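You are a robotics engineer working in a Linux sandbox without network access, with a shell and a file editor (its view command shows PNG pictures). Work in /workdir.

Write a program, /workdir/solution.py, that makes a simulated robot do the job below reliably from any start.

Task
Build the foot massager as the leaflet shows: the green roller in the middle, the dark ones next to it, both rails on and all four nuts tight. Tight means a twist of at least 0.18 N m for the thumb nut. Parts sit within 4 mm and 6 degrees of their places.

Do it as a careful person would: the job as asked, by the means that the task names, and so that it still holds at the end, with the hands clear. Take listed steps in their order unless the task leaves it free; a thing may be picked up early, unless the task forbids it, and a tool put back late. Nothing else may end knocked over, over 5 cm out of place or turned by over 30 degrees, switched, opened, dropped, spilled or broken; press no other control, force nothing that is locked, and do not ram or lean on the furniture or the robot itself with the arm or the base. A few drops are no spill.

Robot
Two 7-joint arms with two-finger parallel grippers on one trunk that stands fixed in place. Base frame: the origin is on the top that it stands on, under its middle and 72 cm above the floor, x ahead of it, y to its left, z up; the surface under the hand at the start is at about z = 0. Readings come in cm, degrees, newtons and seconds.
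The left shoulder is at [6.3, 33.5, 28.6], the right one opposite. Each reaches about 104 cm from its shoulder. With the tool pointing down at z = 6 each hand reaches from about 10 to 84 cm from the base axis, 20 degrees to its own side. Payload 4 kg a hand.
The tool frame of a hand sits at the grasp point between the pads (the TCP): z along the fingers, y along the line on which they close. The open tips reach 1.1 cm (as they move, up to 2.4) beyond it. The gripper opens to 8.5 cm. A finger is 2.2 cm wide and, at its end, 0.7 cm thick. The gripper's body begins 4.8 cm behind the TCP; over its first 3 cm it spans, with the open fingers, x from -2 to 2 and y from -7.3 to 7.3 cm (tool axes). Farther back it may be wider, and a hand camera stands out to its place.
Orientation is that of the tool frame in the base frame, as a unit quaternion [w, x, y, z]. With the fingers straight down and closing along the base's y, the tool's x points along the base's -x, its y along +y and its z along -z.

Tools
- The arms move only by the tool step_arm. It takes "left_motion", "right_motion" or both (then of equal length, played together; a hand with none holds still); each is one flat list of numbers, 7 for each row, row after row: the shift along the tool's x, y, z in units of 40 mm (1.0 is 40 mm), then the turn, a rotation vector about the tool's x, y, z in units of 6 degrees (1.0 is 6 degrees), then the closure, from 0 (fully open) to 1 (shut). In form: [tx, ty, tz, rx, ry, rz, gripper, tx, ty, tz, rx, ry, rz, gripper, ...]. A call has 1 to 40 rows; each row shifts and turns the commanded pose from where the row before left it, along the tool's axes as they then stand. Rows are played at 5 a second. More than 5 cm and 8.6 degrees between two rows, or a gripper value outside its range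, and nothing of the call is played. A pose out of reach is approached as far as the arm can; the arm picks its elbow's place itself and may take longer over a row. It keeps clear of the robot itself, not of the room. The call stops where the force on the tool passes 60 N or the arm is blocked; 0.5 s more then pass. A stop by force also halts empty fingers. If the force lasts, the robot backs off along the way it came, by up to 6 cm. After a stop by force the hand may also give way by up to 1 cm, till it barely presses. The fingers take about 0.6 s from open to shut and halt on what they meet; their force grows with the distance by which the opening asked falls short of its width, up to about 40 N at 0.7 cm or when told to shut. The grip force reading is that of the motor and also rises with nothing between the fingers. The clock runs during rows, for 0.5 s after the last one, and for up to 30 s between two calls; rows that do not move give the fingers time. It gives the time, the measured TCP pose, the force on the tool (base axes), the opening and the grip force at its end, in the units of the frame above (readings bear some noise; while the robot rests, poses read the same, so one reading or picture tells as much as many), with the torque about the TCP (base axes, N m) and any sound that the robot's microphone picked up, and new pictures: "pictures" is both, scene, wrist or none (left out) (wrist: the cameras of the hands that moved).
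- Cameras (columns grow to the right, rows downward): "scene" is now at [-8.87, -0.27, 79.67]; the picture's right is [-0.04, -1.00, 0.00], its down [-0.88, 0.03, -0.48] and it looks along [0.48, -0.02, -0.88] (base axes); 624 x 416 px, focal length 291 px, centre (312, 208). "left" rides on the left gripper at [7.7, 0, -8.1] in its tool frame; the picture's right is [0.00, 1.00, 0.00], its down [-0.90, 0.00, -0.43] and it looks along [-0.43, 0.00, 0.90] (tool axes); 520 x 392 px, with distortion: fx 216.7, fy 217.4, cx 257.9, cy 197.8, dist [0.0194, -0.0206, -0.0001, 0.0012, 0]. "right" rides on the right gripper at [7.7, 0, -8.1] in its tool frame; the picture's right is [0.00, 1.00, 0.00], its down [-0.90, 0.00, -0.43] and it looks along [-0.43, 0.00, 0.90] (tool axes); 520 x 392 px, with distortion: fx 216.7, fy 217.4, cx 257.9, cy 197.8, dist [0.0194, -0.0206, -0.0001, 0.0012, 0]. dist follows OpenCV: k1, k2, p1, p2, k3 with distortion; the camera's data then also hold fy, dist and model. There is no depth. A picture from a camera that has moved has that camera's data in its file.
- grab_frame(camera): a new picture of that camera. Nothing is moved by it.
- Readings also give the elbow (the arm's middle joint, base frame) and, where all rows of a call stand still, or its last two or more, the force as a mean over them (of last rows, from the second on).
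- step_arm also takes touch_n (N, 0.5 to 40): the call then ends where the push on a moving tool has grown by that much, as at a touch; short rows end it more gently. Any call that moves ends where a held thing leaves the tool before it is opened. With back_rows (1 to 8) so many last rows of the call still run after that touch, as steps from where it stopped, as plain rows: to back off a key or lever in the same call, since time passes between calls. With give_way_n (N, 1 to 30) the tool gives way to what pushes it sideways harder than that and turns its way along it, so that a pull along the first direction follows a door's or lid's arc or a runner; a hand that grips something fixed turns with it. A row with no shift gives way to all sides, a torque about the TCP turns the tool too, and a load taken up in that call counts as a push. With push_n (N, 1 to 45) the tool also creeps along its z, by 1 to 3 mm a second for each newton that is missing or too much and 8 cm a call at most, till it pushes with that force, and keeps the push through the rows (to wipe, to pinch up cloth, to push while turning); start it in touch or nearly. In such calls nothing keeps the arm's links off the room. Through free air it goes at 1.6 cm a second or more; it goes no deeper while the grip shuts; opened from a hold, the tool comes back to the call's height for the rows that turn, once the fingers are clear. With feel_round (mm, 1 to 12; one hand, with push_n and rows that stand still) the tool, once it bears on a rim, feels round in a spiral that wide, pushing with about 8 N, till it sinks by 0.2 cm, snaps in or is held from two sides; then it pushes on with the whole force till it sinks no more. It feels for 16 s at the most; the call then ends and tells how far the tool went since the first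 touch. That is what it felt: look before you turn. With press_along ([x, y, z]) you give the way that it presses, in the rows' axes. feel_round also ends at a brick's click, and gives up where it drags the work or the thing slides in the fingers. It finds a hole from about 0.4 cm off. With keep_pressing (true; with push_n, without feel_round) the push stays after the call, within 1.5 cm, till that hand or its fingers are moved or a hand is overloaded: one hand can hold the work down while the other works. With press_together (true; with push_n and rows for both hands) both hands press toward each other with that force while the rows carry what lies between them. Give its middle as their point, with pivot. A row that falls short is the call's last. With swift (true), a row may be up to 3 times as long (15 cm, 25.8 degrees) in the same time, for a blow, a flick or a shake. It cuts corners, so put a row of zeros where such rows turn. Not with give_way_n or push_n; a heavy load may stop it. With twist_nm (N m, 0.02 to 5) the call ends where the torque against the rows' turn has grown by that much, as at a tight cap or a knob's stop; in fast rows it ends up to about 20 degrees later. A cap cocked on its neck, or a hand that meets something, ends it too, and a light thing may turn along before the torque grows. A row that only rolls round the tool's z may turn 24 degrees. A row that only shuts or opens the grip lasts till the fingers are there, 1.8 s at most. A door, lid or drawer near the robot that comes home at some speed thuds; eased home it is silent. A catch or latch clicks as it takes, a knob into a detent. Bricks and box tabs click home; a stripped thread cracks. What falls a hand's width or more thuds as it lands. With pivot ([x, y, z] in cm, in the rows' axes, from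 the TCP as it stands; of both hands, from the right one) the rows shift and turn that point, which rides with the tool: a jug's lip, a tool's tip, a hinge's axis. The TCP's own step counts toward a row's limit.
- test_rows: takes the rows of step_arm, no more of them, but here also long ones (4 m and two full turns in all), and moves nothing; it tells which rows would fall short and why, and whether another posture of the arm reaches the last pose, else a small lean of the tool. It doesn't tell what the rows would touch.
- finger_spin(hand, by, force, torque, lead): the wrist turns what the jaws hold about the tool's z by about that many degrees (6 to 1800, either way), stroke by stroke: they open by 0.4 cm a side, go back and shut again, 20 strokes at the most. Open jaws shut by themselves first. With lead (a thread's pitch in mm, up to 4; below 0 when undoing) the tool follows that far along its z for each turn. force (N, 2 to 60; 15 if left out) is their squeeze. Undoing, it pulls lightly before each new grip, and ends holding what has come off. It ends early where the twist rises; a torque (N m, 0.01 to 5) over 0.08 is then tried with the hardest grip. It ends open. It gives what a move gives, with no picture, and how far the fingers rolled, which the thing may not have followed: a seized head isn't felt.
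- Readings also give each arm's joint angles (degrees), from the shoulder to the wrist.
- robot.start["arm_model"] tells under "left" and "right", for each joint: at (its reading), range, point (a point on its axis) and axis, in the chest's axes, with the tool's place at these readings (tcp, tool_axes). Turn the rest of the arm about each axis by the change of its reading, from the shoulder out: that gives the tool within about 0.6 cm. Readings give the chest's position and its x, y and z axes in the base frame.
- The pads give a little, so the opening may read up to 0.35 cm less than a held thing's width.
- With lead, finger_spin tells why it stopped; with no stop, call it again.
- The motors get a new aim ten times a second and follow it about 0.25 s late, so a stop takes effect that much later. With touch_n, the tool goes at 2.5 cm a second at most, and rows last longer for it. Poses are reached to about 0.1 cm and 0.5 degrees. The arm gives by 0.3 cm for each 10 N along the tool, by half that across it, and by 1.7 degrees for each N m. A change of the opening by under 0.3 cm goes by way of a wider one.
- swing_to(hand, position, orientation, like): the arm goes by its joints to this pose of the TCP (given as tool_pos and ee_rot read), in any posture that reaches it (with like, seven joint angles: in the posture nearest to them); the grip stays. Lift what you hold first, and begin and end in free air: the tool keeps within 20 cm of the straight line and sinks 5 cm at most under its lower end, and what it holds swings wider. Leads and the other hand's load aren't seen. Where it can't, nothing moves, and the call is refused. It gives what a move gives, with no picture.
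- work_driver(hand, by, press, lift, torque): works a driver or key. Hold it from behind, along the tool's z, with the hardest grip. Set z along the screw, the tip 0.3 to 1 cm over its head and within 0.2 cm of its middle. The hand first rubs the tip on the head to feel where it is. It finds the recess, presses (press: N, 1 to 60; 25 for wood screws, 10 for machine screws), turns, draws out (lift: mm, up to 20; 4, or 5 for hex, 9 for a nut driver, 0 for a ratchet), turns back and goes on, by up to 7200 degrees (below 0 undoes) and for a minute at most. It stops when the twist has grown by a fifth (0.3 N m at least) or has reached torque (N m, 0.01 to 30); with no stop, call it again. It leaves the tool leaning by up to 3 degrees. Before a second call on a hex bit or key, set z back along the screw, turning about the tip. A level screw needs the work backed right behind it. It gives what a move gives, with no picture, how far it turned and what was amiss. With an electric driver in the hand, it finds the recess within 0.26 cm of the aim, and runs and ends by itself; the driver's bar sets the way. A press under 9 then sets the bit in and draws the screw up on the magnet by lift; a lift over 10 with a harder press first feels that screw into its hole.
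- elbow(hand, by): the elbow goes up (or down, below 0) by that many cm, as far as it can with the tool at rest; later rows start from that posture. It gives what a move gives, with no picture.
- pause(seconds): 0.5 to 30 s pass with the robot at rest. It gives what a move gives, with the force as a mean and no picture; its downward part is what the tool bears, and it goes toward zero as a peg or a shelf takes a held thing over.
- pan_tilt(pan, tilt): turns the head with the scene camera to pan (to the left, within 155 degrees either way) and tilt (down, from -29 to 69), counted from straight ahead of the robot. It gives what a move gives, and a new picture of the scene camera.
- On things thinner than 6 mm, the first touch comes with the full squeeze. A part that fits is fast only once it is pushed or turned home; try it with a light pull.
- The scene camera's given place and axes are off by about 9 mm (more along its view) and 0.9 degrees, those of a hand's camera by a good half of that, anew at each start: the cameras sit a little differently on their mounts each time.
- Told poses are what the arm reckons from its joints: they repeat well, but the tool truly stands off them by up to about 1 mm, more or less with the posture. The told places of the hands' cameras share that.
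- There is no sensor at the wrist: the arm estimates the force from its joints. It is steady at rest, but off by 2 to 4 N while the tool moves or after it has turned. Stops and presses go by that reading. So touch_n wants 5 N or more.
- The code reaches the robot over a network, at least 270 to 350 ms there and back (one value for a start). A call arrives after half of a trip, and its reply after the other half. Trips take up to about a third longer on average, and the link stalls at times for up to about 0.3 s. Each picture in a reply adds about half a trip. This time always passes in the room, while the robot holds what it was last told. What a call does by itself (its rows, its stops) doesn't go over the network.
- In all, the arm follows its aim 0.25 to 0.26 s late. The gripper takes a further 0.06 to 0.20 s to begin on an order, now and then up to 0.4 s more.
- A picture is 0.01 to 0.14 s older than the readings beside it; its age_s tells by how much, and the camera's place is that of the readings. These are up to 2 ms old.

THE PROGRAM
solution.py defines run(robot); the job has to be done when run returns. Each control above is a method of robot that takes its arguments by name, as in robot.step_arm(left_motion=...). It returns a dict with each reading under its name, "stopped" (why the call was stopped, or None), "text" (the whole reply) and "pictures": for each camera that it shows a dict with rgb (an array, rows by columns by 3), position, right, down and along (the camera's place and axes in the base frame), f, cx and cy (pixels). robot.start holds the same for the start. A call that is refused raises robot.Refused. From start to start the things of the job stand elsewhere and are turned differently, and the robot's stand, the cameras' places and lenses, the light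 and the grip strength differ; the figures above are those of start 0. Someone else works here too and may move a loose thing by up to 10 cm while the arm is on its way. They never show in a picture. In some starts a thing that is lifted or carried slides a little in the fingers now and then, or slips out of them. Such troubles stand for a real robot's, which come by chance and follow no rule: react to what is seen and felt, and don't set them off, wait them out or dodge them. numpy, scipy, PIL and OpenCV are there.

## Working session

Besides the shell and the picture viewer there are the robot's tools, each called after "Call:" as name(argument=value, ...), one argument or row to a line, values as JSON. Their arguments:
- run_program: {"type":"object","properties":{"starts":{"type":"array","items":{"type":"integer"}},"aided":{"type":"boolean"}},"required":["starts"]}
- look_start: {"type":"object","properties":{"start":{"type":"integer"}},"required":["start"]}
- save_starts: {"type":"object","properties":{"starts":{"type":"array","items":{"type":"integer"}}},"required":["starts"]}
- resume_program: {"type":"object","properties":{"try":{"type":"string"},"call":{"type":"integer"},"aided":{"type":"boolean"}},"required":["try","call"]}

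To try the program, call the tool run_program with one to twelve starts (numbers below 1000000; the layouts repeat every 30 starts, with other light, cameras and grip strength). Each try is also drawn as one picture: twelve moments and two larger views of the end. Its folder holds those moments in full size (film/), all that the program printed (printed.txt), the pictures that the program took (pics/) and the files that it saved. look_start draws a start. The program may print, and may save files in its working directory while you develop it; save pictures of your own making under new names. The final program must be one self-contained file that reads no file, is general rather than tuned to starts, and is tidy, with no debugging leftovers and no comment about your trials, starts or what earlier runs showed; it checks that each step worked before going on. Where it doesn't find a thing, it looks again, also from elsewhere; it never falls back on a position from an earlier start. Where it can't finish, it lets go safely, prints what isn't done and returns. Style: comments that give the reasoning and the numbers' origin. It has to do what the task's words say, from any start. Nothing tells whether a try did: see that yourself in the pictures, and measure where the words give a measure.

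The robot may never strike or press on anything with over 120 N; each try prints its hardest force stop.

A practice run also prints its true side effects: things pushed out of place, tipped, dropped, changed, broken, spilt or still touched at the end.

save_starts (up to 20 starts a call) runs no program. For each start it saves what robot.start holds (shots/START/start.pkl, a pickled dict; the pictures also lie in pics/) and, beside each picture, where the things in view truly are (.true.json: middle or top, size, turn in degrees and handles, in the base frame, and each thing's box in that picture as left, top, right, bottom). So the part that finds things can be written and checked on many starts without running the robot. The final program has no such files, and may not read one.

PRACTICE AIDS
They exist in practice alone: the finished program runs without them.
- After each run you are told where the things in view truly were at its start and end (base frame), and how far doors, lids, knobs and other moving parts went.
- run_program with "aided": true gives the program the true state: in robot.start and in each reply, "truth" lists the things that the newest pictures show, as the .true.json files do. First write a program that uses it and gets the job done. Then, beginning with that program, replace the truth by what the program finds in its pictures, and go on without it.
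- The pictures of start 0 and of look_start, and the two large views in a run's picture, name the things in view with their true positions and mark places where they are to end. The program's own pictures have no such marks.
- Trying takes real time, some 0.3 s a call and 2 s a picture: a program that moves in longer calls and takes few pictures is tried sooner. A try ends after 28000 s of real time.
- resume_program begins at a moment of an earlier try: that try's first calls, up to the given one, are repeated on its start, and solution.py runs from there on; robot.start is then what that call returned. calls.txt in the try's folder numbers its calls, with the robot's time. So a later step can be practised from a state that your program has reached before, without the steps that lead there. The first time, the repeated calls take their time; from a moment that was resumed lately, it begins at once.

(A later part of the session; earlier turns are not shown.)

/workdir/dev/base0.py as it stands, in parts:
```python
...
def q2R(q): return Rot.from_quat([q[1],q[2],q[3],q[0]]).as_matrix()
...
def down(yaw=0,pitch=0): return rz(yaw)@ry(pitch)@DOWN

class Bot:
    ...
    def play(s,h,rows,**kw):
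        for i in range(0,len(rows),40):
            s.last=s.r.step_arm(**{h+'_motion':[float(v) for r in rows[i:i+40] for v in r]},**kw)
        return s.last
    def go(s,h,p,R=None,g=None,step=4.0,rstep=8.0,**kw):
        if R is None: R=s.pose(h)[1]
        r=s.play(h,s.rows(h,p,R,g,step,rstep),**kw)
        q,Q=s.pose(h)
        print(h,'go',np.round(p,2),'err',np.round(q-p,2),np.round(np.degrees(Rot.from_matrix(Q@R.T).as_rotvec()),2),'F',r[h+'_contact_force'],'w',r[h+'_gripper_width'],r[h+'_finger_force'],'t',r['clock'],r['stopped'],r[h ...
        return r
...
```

View /workdir/v/a.png

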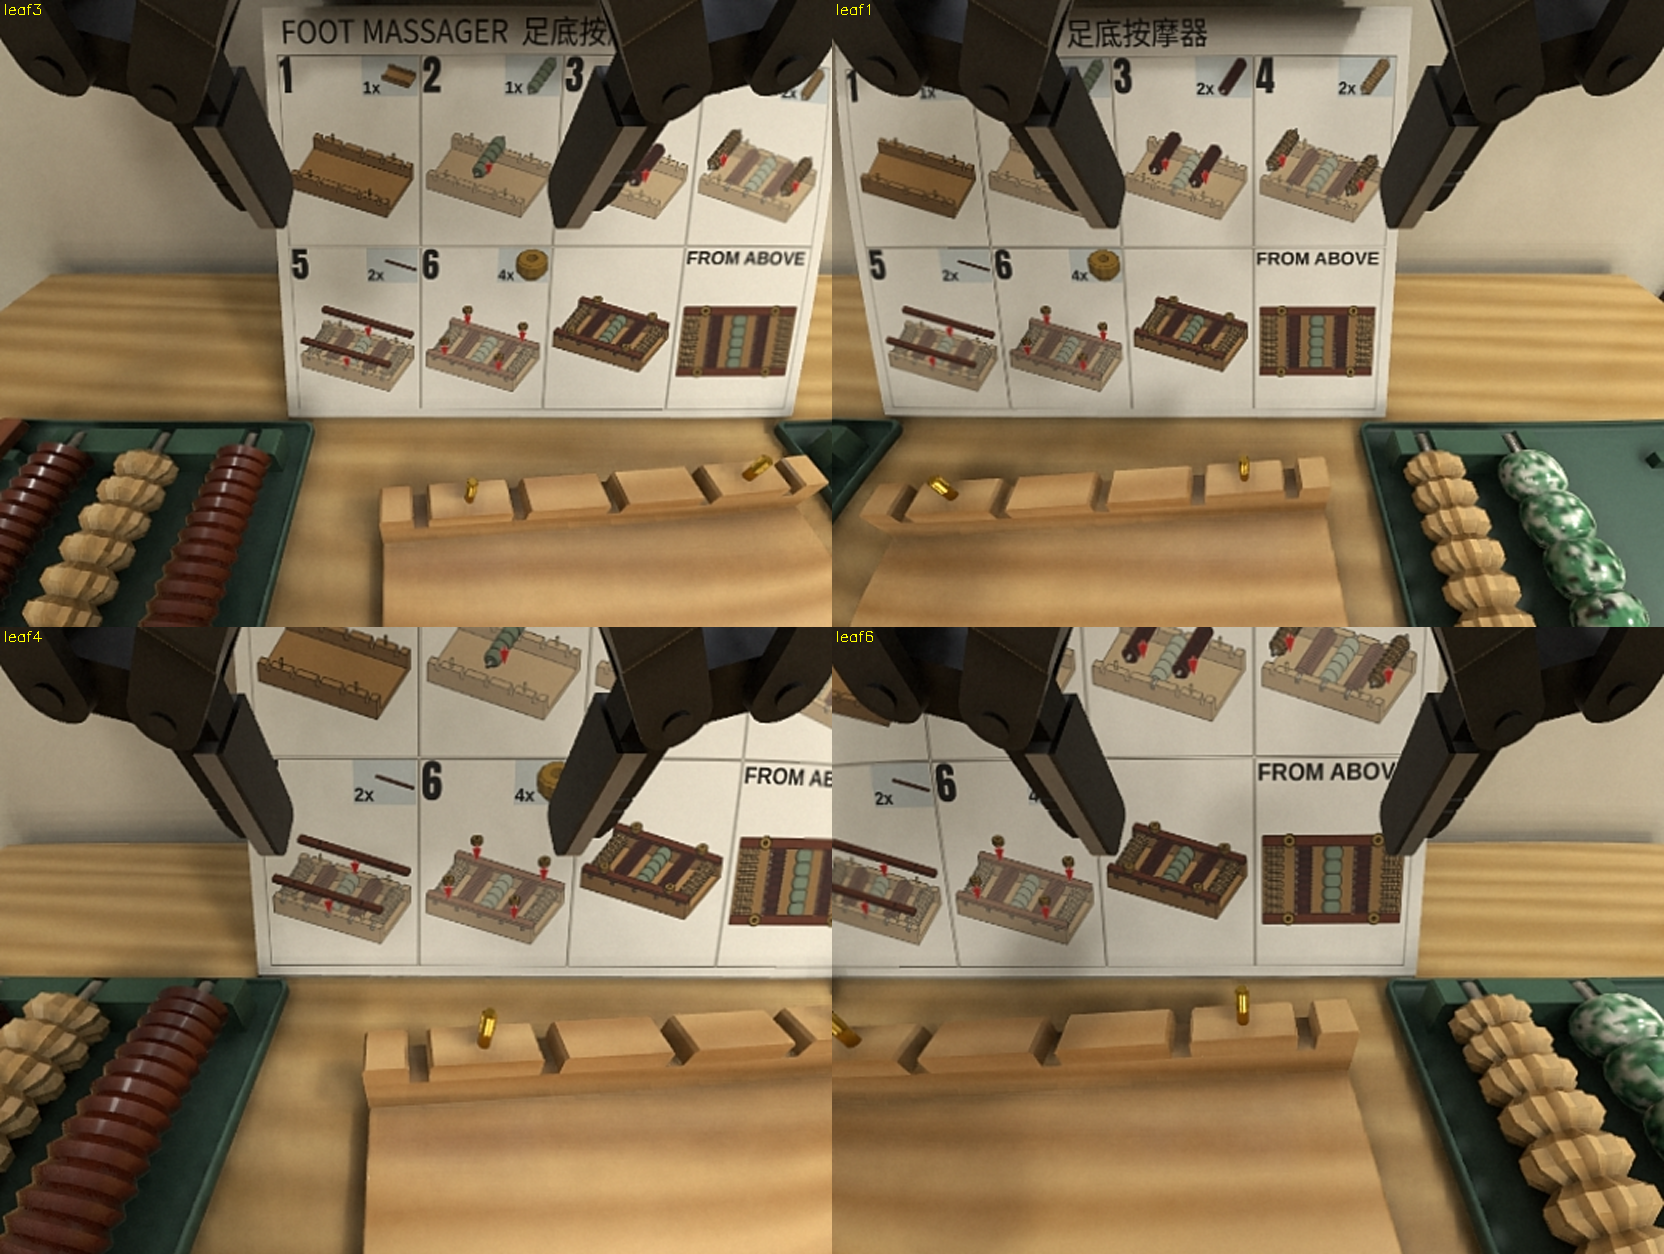

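View /workdir/v/b.png

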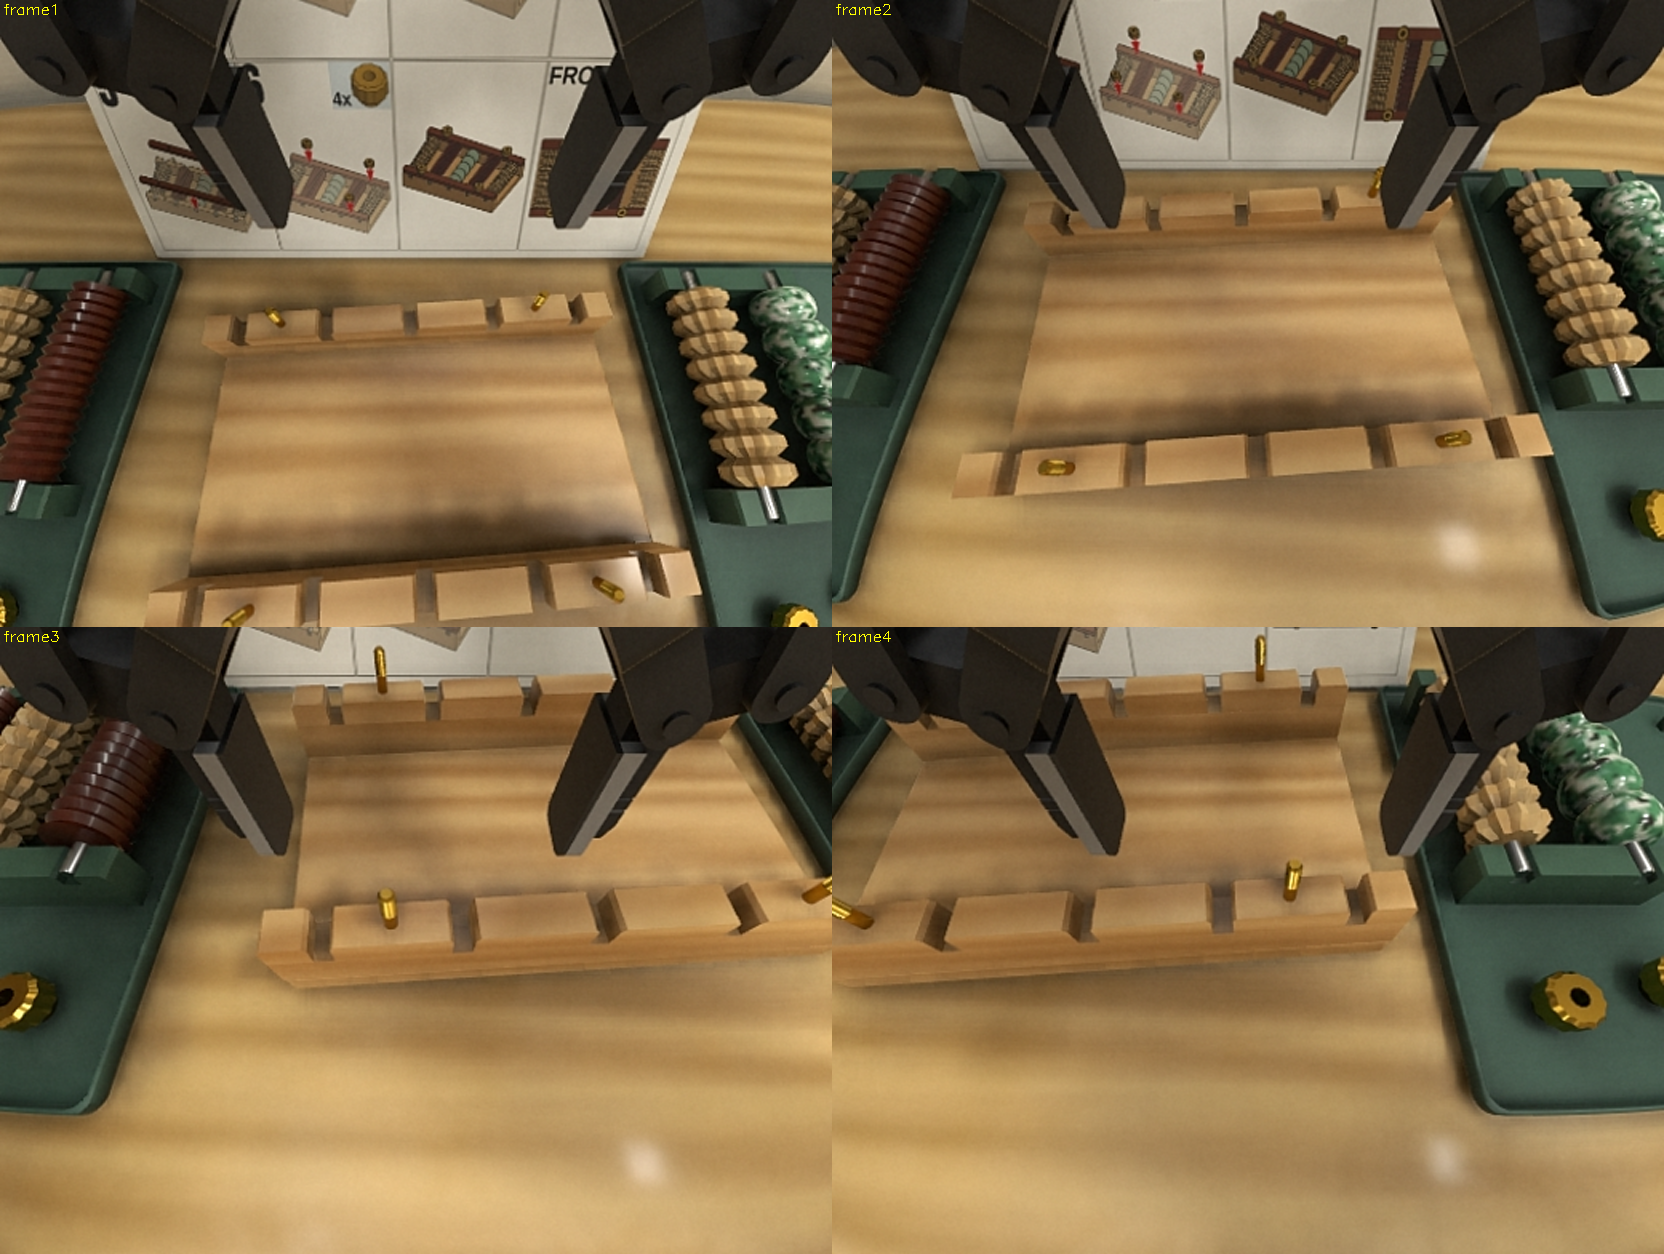

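View /workdir/v/c.png

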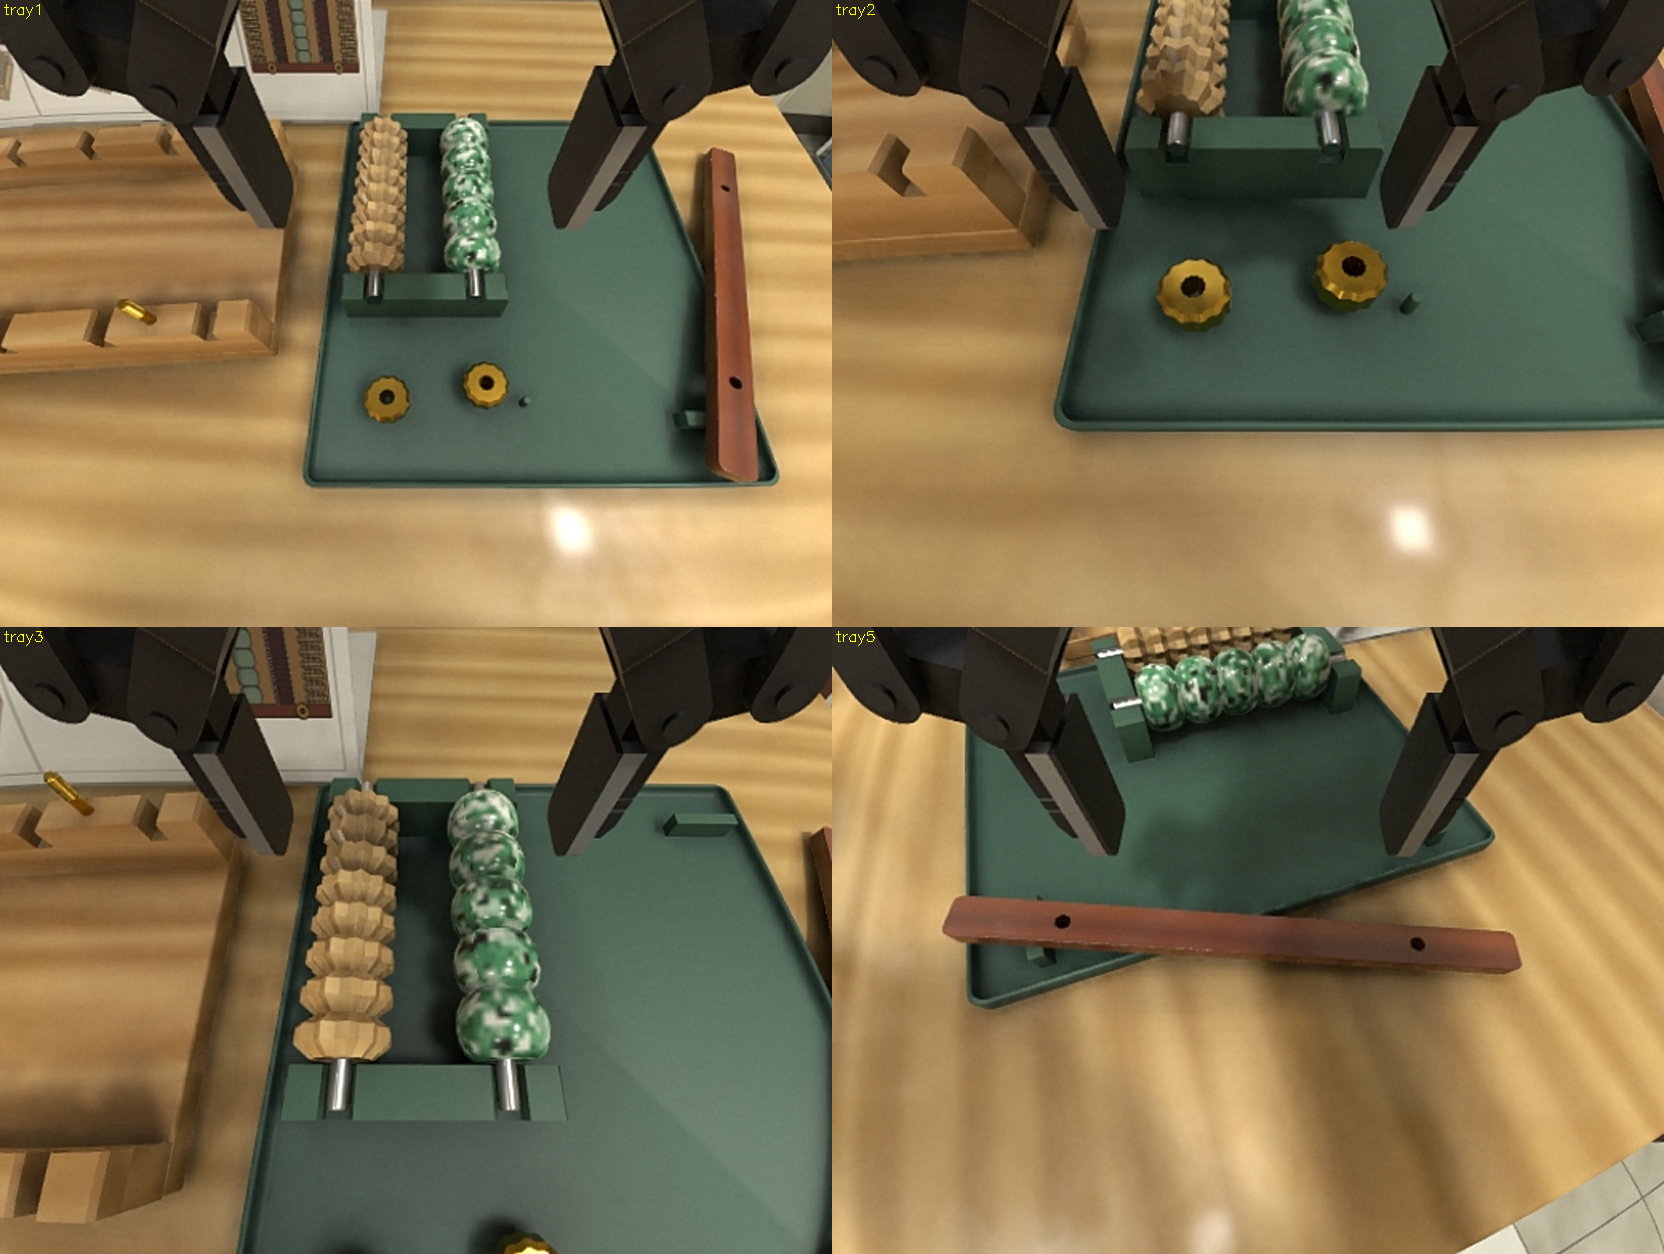

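View /workdir/v/d.png

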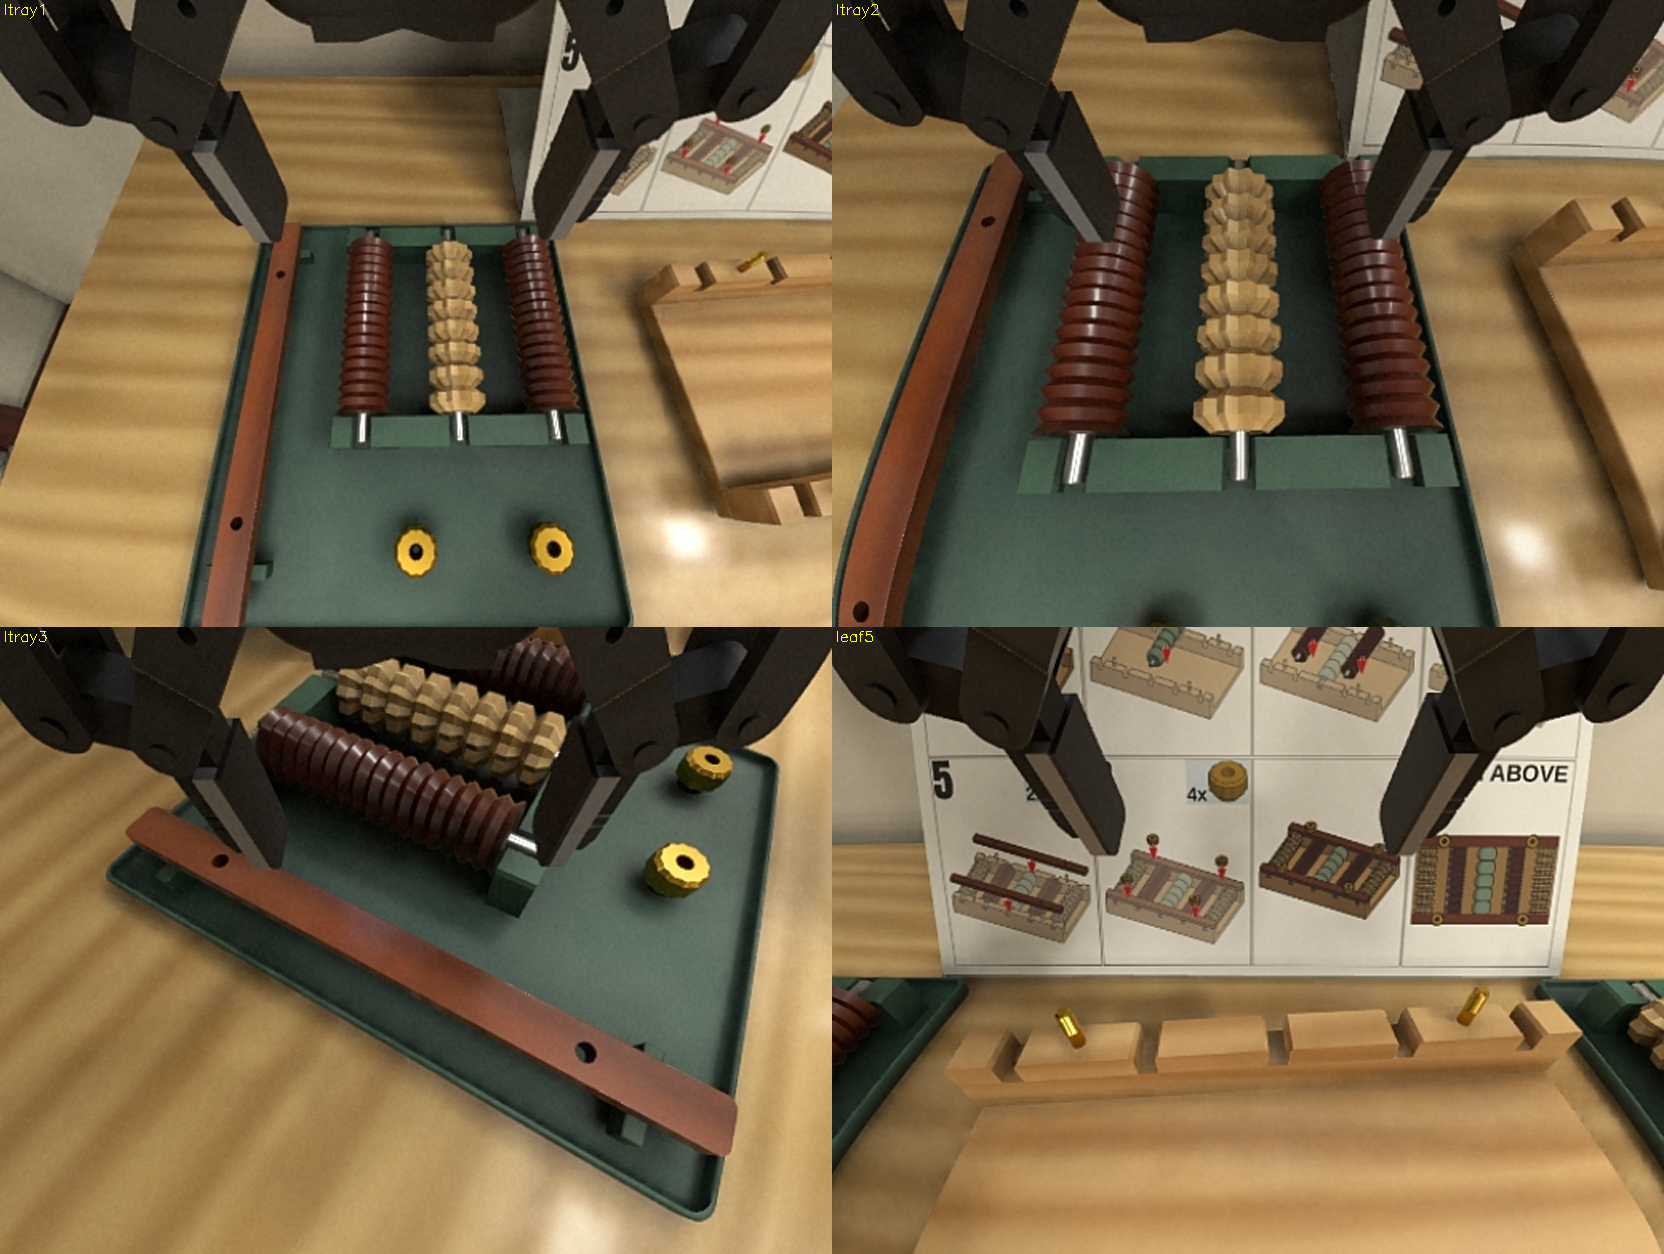

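```bash
cd /workdir; python3 -c "
import pickle,numpy as np,sys
sys.path.insert(0,'dev')
from base0 import *
np.set_printoptions(precision=4,suppress=True,linewidth=200)
for s in range(0,30,3):
    st=pickle.load(open(f'shots/{s}/start.pkl','rb'))
    for h in ('left','right'):
        p=st['pictures'][h]; R=q2R(st[h+'_ee_rot']); t=np.array(st[h+'_tool_pos'])
        print(s,h,R.T@(p['position']-t),R.T@p['right'],R.T@p['along'],p['f'],p['fy'],p['cx'],p['cy'],p['dist'],p['rgb'].shape)
import glob
for f in sorted(glob.glob('runs/004_start0/*.pkl')):
    d=pickle.load(open(f,'rb'));p=d['pic'];R=q2R(d['pose'][1]);t=np.array(d['pose'][0])
    print(f,R.T@(p['position']-t),R.T@p['right'],R.T@p['along'],p['age_s'])
"; cat runs/004_start0/printed.txt | sed -n 3,25p
```

```text
0 left [ 7.6738 -0.0046 -8.1354] [-0.0001  1.     -0.0007] [-0.4305  0.0006  0.9026] 216.7 217.4 257.9 197.8 [ 0.0194 -0.0206 -0.0001  0.0012  0.    ] (392, 520, 3)
0 right [ 7.75 -0.04 -8.18] [ 0.0013  1.     -0.0007] [-0.4318  0.0011  0.902 ] 216.7 217.4 257.9 197.8 [ 0.0194 -0.0206 -0.0001  0.0012  0.    ] (392, 520, 3)
3 left [ 7.6938 -0.0255 -8.1653] [-0.0001  1.     -0.0007] [-0.4312  0.0006  0.9022] 216.7 217.4 257.9 197.8 [ 0.0194 -0.0206 -0.0001  0.0012  0.    ] (392, 520, 3)
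3 right [ 7.69 -0.05 -8.19] [-0.0005  1.     -0.0002] [-0.4312  0.      0.9022] 216.7 217.4 257.9 197.8 [ 0.0194 -0.0206 -0.0001  0.0012  0.    ] (392, 520, 3)
6 left [ 7.69  0.   -8.17] [0.0011 1.     0.    ] [-0.4295  0.0004  0.9031] 216.7 217.4 257.9 197.8 [ 0.0194 -0.0206 -0.0001  0.0012  0.    ] (392, 520, 3)
6 right [ 7.7236  0.02   -8.1955] [ 0.0012  1.     -0.0007] [-0.4286  0.0011  0.9035] 216.7 217.4 257.9 197.8 [ 0.0194 -0.0206 -0.0001  0.0012  0.    ] (392, 520, 3)
9 left [ 7.68  0.   -8.16] [ 0.0003  1.     -0.0003] [-0.4311  0.0004  0.9023] 216.7 217.4 257.9 197.8 [ 0.0194 -0.0206 -0.0001  0.0012  0.    ] (392, 520, 3)
9 right [ 7.6337  0.0247 -8.1953] [0.001  1.     0.0005] [-0.4306 -0.      0.9026] 216.7 217.4 257.9 197.8 [ 0.0194 -0.0206 -0.0001  0.0012  0.    ] (392, 520, 3)
12 left [ 7.6837  0.     -8.1654] [0.0004 1.     0.0001] [-0.4294  0.0001  0.9032] 216.7 217.4 257.9 197.8 [ 0.0194 -0.0206 -0.0001  0.0012  0.    ] (392, 520, 3)
12 right [ 7.66    0.0153 -8.23  ] [-0.0009  1.     -0.0004] [-0.4306  0.      0.9025] 216.7 217.4 257.9 197.8 [ 0.0194 -0.0206 -0.0001  0.0012  0.    ] (392, 520, 3)
15 left [ 7.6336  0.03   -8.1853] [0.0002 1.     0.0003] [-0.4284 -0.0001  0.9036] 216.7 217.4 257.9 197.8 [ 0.0194 -0.0206 -0.0001  0.0012  0.    ] (392, 520, 3)
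15 right [ 7.6036  0.01   -8.1852] [ 0.0008  1.     -0.0003] [-0.4283  0.0005  0.9036] 216.7 217.4 257.9 197.8 [ 0.0194 -0.0206 -0.0001  0.0012  0.    ] (392, 520, 3)
18 left [ 7.69 -0.02 -8.15] [-0.001  1.     0.001] [-0.4299 -0.0014  0.903 ] 216.7 217.4 257.9 197.8 [ 0.0194 -0.0206 -0.0001  0.0012  0.    ] (392, 520, 3)
18 right [ 7.6601  0.0247 -8.21  ] [0.     1.     0.0003] [-0.43   -0.0002  0.9029] 216.7 217.4 257.9 197.8 [ 0.0194 -0.0206 -0.0001  0.0012  0.    ] (392, 520, 3)
21 left [ 7.67 -0.02 -8.14] [-0.0002  1.      0.0001] [-0.4301 -0.0002  0.9028] 216.7 217.4 257.9 197.8 [ 0.0194 -0.0206 -0.0001  0.0012  0.    ] (392, 520, 3)
21 right [ 7.7  -0.06 -8.2 ] [-0.0005  1.      0.0007] [-0.43   -0.0008  0.9029] 216.7 217.4 257.9 197.8 [ 0.0194 -0.0206 -0.0001  0.0012  0.    ] (392, 520, 3)
24 left [ 7.69 -0.01 -8.17] [0.0011 1.     0.0003] [-0.4294  0.0002  0.9031] 216.7 217.4 257.9 197.8 [ 0.0194 -0.0206 -0.0001  0.0012  0.    ] (392, 520, 3)
24 right [ 7.6301 -0.0347 -8.2   ] [-0.0007  1.      0.0006] [-0.429  -0.0009  0.9033] 216.7 217.4 257.9 197.8 [ 0.0194 -0.0206 -0.0001  0.0012  0.    ] (392, 520, 3)
27 left [ 7.6863 -0.02   -8.1346] [0.0012 1.     0.002 ] [-0.4318 -0.0012  0.902 ] 216.7 217.4 257.9 197.8 [ 0.0194 -0.0206 -0.0001  0.0012  0.    ] (392, 520, 3)
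27 right [ 7.7  -0.05 -8.18] [0.0007 1.     0.0012] [-0.431  -0.0007  0.9024] 216.7 217.4 257.9 197.8 [ 0.0194 -0.0206 -0.0001  0.0012  0.    ] (392, 520, 3)
runs/004_start0/frame1.pkl [ 7.74   -0.0082 -8.17  ] [ 0.0006  1.     -0.0003] [-0.4318  0.0006  0.902 ] 0.031
runs/004_start0/frame2.pkl [ 7.6837 -0.051  -8.1853] [-0.0004  1.     -0.0017] [-0.429   0.0012  0.9033] 0.023
runs/004_start0/frame3.pkl [ 7.7301 -0.0775 -8.2497] [ 0.      1.     -0.0034] [-0.4308  0.0031  0.9024] 0.045
runs/004_start0/frame4.pkl [ 7.7565  0.0836 -8.1741] [0.0006 1.     0.0031] [-0.4302 -0.0026  0.9027] 0.047
runs/004_start0/leaf1.pkl [ 7.7013 -0.0173 -8.1949] [0.0003 1.     0.0005] [-0.432  -0.0003  0.9019] 0.024
runs/004_start0/leaf2.pkl [ 7.6245 -0.0273 -8.1703] [0.0001 1.     0.0005] [-0.432  -0.0004  0.9018] 0.042
runs/004_start0/leaf3.pkl [ 7.6853 -0.0727 -8.2098] [-0.0003  1.     -0.0028] [-0.4303  0.0024  0.9026] 0.034
runs/004_start0/leaf4.pkl [ 7.7156 -0.0752 -8.1686] [ 0.0006  1.     -0.0006] [-0.4312  0.0008  0.9023] 0.026
runs/004_start0/leaf5.pkl [ 7.6762 -0.0354 -8.2056] [ 0.0004  1.     -0.0011] [-0.4305  0.0012  0.9026] 0.022
runs/004_start0/leaf6.pkl [ 7.6895 -0.0005 -8.2009] [0.0009 1.     0.0004] [-0.4312  0.0001  0.9023] 0.048
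runs/004_start0/ltray1.pkl [ 7.7736  0.002  -8.2356] [-0.0004  1.      0.0011] [-0.4308 -0.0011  0.9025] 0.039
runs/004_start0/ltray2.pkl [ 7.71    0.0017 -8.15  ] [-0.0002  1.      0.0009] [-0.4318 -0.0009  0.902 ] 0.025
runs/004_start0/ltray3.pkl [ 7.7215  0.0072 -8.1234] [ 0.0011  1.     -0.0008] [-0.4313  0.0011  0.9022] 0.029
runs/004_start0/tray1.pkl [ 7.7028  0.041  -8.1592] [0.0012 1.     0.004 ] [-0.4327 -0.0031  0.9016] 0.028
runs/004_start0/tray2.pkl [ 7.7563 -0.0638 -8.1944] [ 0.0014  1.     -0.0001] [-0.4329  0.0006  0.9015] 0.03
runs/004_start0/tray3.pkl [ 7.77   -0.0427 -8.1799] [-0.0004  1.      0.0004] [-0.4327 -0.0005  0.9015] 0.033
runs/004_start0/tray4.pkl [ 7.6676 -0.0156 -8.241 ] [-0.0006  1.      0.0022] [-0.4295 -0.0023  0.9031] 0.047
runs/004_start0/tray5.pkl [ 7.6815  0.0624 -8.2281] [0.0013 1.     0.0006] [-0.4252  0.      0.9051] 0.029
right go [45 -5 22] err [-0.04 -0.06  0.03] [0.11 0.04 0.02] F [0.7, -0.2, 0.7] w 8.51 0.0 t 1.6 None [35.4, 18.5, -14.9, 108.2, 35.7, 42.4, 106.8]
clock: 1.6
left_tool_pos: [46.35, 42.25, 30.05]
left_ee_rot: [0.0, -0.001, 1.0, 0.0]
left_contact_force: [1.5, 0.6, 0.4]
left_ft_torque: [0.03, 0.19, 0.12]
left_gripper_width: 8.51
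left_finger_force: 0.0
left_joint angles: [31.3, 22.6, 64.0, 91.4, -20.6, 78.9, -145.1]
left_elbow: [20.71, 25.1, 67.2]
right_tool_pos: [44.96, -5.06, 22.03]
right_ee_rot: [0.216, 0.0, 0.976, 0.001]
right_contact_force: [0.7, -0.2, 0.7]
right_ft_torque: [0.1, 0.14, 0.04]
right_gripper_width: 8.51
right_finger_force: 0.0
right_joint angles: [35.4, 18.5, -14.9, 108.2, 35.7, 42.4, 106.8]
right_elbow: [17.1, -25.79, 68.5]
right joints allow a turn about the tool's z of: [360.0, -80.0]
chest position: [-0.02, -0.01, 28.57]
chest axes: [[1.0, 0.0, 0.0], [0.0, 1.0, 0.0], [0.0, 0.0, 1.0]]
head pan, tilt: [-2.2, 61.3]
right go [45  5 22] err [ 0.04 -0.02 -0.05] [0.11 0.04 0.02] F [0.5, -0.2, 1.0] w 8.51 0.0 t 4.4 None [44.8, 28.0, -15.8, 93.5, 37.4, 51.5, 100.2]
```

```bash
cd /workdir; cat dev/base0.py > solution.py; cat >> solution.py <<'EOF'

def run(robot):
    b=Bot(robot)
    h='right'
    def look(name):
        b.last=robot.pause(seconds=0.5)
        b.look(h,name)
    i=0
    b.go(h,[40,-5,22],down(0))
    for p,yaw,pit in [([34,3,20],0,0),([34,3,20],-45,0),([34,3,20],-90,0),([34,3,20],-135,0),([34,3,20],-180,0),([34,3,20],-225,0),([34,3,20],-270,0),
        ([29,3,11],-266,0),([43,3,11],-266,0),([36,3,12],-176,0),([36,-5,11],-176,0),([29,3,11],-86,0),([43,3,11],-86,0),([36,11,11],4,0),([36,3,11],4,0),([36,-5,11],4,0),
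        ([26,3,10],4,-30),([26,-5,8],4,-40),([30,-14,8],-266+360,0)][:-1]:
        # turn the long way round when needed
        b.go(h,p,down(yaw,pit)) if i not in (9,11,13) else (b.go(h,p,down((yaw+lastyaw)/2,0)),b.go(h,p,down(yaw,pit)))
        lastyaw=yaw
        look(f'f{i:02d}'); i+=1
    b.go(h,[25,-10,14],down(0))
    i=0
    for p,yaw,pit in [([28,-20,8],0,-25),([27,-21,4.5],0,0),([27,-21,5],-60,0),([27,-21,7],-120,0),([30,-21,5],-60,-40),([36,-30,14],-60,0),([34.5,-40.5,12],-112,0),([34.5,-40.5,12],-202,0),([34.5,-40.5,6],-202,0),([40,-20,9],-180,0),([40,-22,9],-90,0),([40,-22,18],-90,0)]:
        b.go(h,p,down(yaw,pit)); look(f't{i:02d}'); i+=1
    b.go(h,[35,-30,25],down(-45))
    for g in (0,0.2,0.4,0.55,0.7,0.8,0.9,1.0):
        b.play(h,[[0,0,0,0,0,0,g]]); look(f'gr{int(g*100):03d}'); print(g,b.last['right_gripper_width'],b.last['right_finger_force'],b.last['right_tool_pos'],b.last['right_ee_rot'],b.last['clock'])
    h='left'
    b.go(h,[30,25,22],down(0))
    i=0
    for p,yaw,pit in [([34,3,20],0,0),([34,3,20],-60,0),([34,3,20],-120,0),([34,3,20],-180,0),([34,3,20],-240,0),([29,3,11],-266,0),([43,3,11],-266,0),([36,11,11],-176,0),([29,3,11],-86,0),([43,3,11],-86,0),([36,11,11],4,0),([36,3,11],4,0)]:
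        b.go(h,p,down(yaw,pit)); look(f'l{i:02d}'); i+=1
    b.go(h,[25,25,25],down(0))
    for g in (0,0.2,0.4,0.55,0.7,0.8,0.9,1.0):
        b.play(h,[[0,0,0,0,0,0,g]]); look(f'gl{int(g*100):03d}'); print(g,b.last['left_gripper_width'],b.last['left_finger_force'])
EOF
```

```text
(no output)
```

Call:
run_program(
  starts=[0],
  aided=true,
)

```text
start 0: the program ran to its end; ended at 242 s after 182 calls; force stops 0; side effects: none; picture: runs/005_start0/film.png
truly, at the start (base frame, cm): massager frame middle [36.3, 3.3, 3.5], turned -86.0 degrees; ribbed roller middle [40.0, 39.4, 2.9], turned -90.0 degrees; toothed roller middle [40.0, 33.2, 2.9], turned -90.0 degrees; ribbed roller middle [40.0, 27.0, 2.9], turned -90.0 degrees; cover rail middle [36.0, 46.5, 2.2], turned 0.0 degrees; toothed roller middle [40.0, -17.0, 2.9], turned -90.0 degrees; jade roller middle [40.0, -23.2, 2.9], turned -90.0 degrees; cover rail middle [34.5, -40.5, 1.5], turned -22.0 degrees; thumb nut middle [26.0, 28.0, 1.4], turned -90.0 degrees; thumb nut middle [26.0, 36.0, 1.4], turned -90.0 degrees; thumb nut middle [26.0, -18.0, 1.4], turned -90.0 degrees; thumb nut middle [26.8, -23.6, 1.4], turned -131.0 degrees; rubber bands drawer middle [67.7, 0.4, 30.4], slid to 0.0 (shut 0.0, open 9.0); spare batteries drawer middle [67.7, -8.8, 37.0], slid to 0.0 (shut 0.0, open 9.0); hose washers drawer middle [67.7, 0.4, 37.0], slid to 0.0 (shut 0.0, open 9.0); foot massager leaflet middle [60.9, 5.0, 13.3], turned -90.0 degrees
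truly, at the end (base frame, cm): massager frame middle [36.3, 3.3, 3.5], turned -86.0 degrees; ribbed roller middle [40.0, 39.4, 2.9], turned -90.0 degrees; toothed roller middle [40.0, 33.2, 2.9], turned -90.0 degrees; ribbed roller middle [40.0, 27.0, 2.9], turned -90.0 degrees; cover rail middle [36.0, 46.5, 2.2], turned 0.0 degrees; toothed roller middle [40.0, -16.9, 2.9], turned -90.0 degrees; jade roller middle [40.0, -23.2, 2.9], turned -90.0 degrees; cover rail middle [34.5, -40.5, 1.5], turned -22.0 degrees; thumb nut middle [26.0, 28.0, 1.4], turned -90.0 degrees; thumb nut middle [26.0, 36.0, 1.4], turned -90.0 degrees; thumb nut middle [26.0, -18.0, 1.4], turned -90.0 degrees; thumb nut middle [26.8, -23.6, 1.4], turned -131.0 degrees; green spares tray middle [36.0, -26.5, 1.6], turned -90.0 degrees; green roller tray middle [36.0, 36.5, 1.6], turned -90.0 degrees; odds and ends drawer middle [67.7, -8.8, 30.4], slid to 0.0 (shut 0.0, open 9.0); spare batteries drawer middle [67.7, -8.8, 37.0], slid to 0.0 (shut 0.0, open 9.0)
truly, parts that move: rubber bands drawer slides from 0 (shut) to 90 (open) mm: 0 at the start, 0 to 0 on the way, 0 at the end; spare batteries drawer slides from 0 (shut) to 90 (open) mm: 0 at the start, 0 to 0 on the way, 0 at the end; hose washers drawer slides from 0 (shut) to 90 (open) mm: 0 at the start, 0 to 0 on the way, 0 at the end; flat batteries drawer slides from 0 (shut) to 90 (open) mm: 0 at the start, 0 to 0 on the way, 0 at the end; coat buttons drawer slides from 0 (shut) to 90 (open) mm: 0 at the start, 0 to 0 on the way, 0 at the end; spare pegs drawer slides from 0 (shut) to 90 (open) mm: 0 at the start, 0 to 0 on the way, 0 at the end; odds and ends drawer slides from 0 (shut) to 90 (open) mm: 0 at the start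, 0 to 0 on the way, 0 at the end
35.08, -30.03, 25.0] [-0.003, 0.381, 0.925, 0.001] 149.1
0.8 1.73 0.1 [35.08, -30.02, 25.0] [-0.003, 0.381, 0.925, 0.001] 152.2
0.9 0.84 0.1 [35.08, -30.02, 24.99] [-0.003, 0.381, 0.925, 0.001] 155.3
1.0 0.0 28.9 [35.08, -30.02, 24.99] [-0.003, 0.381, 0.925, 0.001] 158.5
left go [30 25 22] err [-0.01  0.02  0.02] [ 0.23 -0.23  0.11] F [1.3, -0.1, -0.3] w 8.51 0.0 t 161.8 None [107.5, 19.1, 110.3, 126.9, -20.2, 61.3, -166.2]
left go [34  3 20] err [-0.03  0.08  0.12] [-0.23  0.46 -0.23] F [0.5, -1.6, 1.2] w 8.51 0.1 t 164.6 None [97.0, 52.0, 95.4, 104.1, -52.0, 86.0, -172.3]
left go [34  3 20] err [ 0.04 -0.02  0.08] [-0.02 -0.26 -0.1 ] F [-1.8, -0.2, 0.6] w 8.51 0.0 t 168.9 None [96.9, 41.5, 83.2, 104.3, -43.0, 74.6, -122.2]
left go [34  3 20] err [-0.04 -0.03 -0.11] [0.18 0.37 0.16] F [-2.3, -0.3, 1.1] w 8.51 0.1 t 174.0 None [91.1, 32.2, 67.0, 103.8, -32.4, 66.6, -73.6]
left go [34  3 20] err [0.08 0.05 0.01] [ 0.    0.   -0.34] F [-1.9, -0.6, 1.1] w 8.51 0.0 t 178.3 None [82.4, 25.6, 50.4, 103.7, -22.3, 61.2, -23.3]
left go [34  3 20] err [ 0.04  0.02 -0.02] [-0.02 -0.26  0.16] F [-0.6, 0.2, 0.9] w 8.51 0.0 t 182.6 None [72.3, 22.1, 34.6, 103.7, -14.4, 58.3, 27.7]
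left go [29  3 11] err [ 0.04  0.01 -0.01] [-0.16 -0.01 -0.03] F [-1.1, 0.0, 1.2] w 8.51 0.1 t 186.3 None [70.2, 26.6, 24.2, 116.5, -16.6, 40.1, 50.5]
left go [43  3 11] err [ 0.08 -0.01 -0.11] [-0.01  0.32 -0.35] F [-1.5, -1.5, 1.7] w 8.51 0.1 t 189.8 None [53.6, 36.6, 23.0, 97.1, -17.8, 50.2, 63.3]
left go [36 11 11] err [-0.07 -0.08  0.08] [-0.22 -0.24  0.47] F [-0.8, -1.0, 0.7] w 8.51 0.1 t 195.0 None [72.5, 31.6, 50.9, 118.4, -34.8, 45.6, -4.8]
left go [29  3 11] err [ 0.02 -0.07  0.04] [ 0.32  0.17 -0.03] F [0.4, -0.2, 1.8] w 8.51 0.1 t 200.1 None [99.6, 45.0, 74.3, 117.0, -51.2, 60.7, -93.7]
left go [43  3 11] err [-0.05  0.11 -0.01] [-0.08 -0.08  0.3 ] F [-0.7, -1.4, 1.2] w 8.51 0.1 t 203.8 None [77.5, 51.5, 68.4, 98.7, -52.0, 67.7, -88.5]
left go [36 11 11] err [ 0.04 -0.01 -0.05] [ 0.12 -0.11  0.01] F [0.4, 0.3, 0.9] w 8.51 0.1 t 208.9 None [86.9, 57.0, 89.2, 118.5, -60.6, 74.2, -156.8]
left go [36  3 11] err [0.   0.   0.09] [ 0.11  0.   -0.1 ] F [0.5, 0.0, 1.6] w 8.51 0.1 t 212.0 None [91.7, 60.8, 87.8, 108.7, -62.6, 79.1, -170.2]
left go [25 25 25] err [-0.06 -0.05  0.08] [0.11 0.23 0.34] F [1.5, -0.2, 0.7] w 8.51 0.2 t 217.1 None [109.2, 37.0, 131.5, 128.0, -27.1, 79.9, -146.4]
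0 8.51 0.2
0.2 6.84 0.1
0.4 5.11 0.1
0.55 3.84 0.1
0.7 2.53 0.1
0.8 1.73 0.0
0.9 0.84 0.1
1.0 0.0 32.4
```

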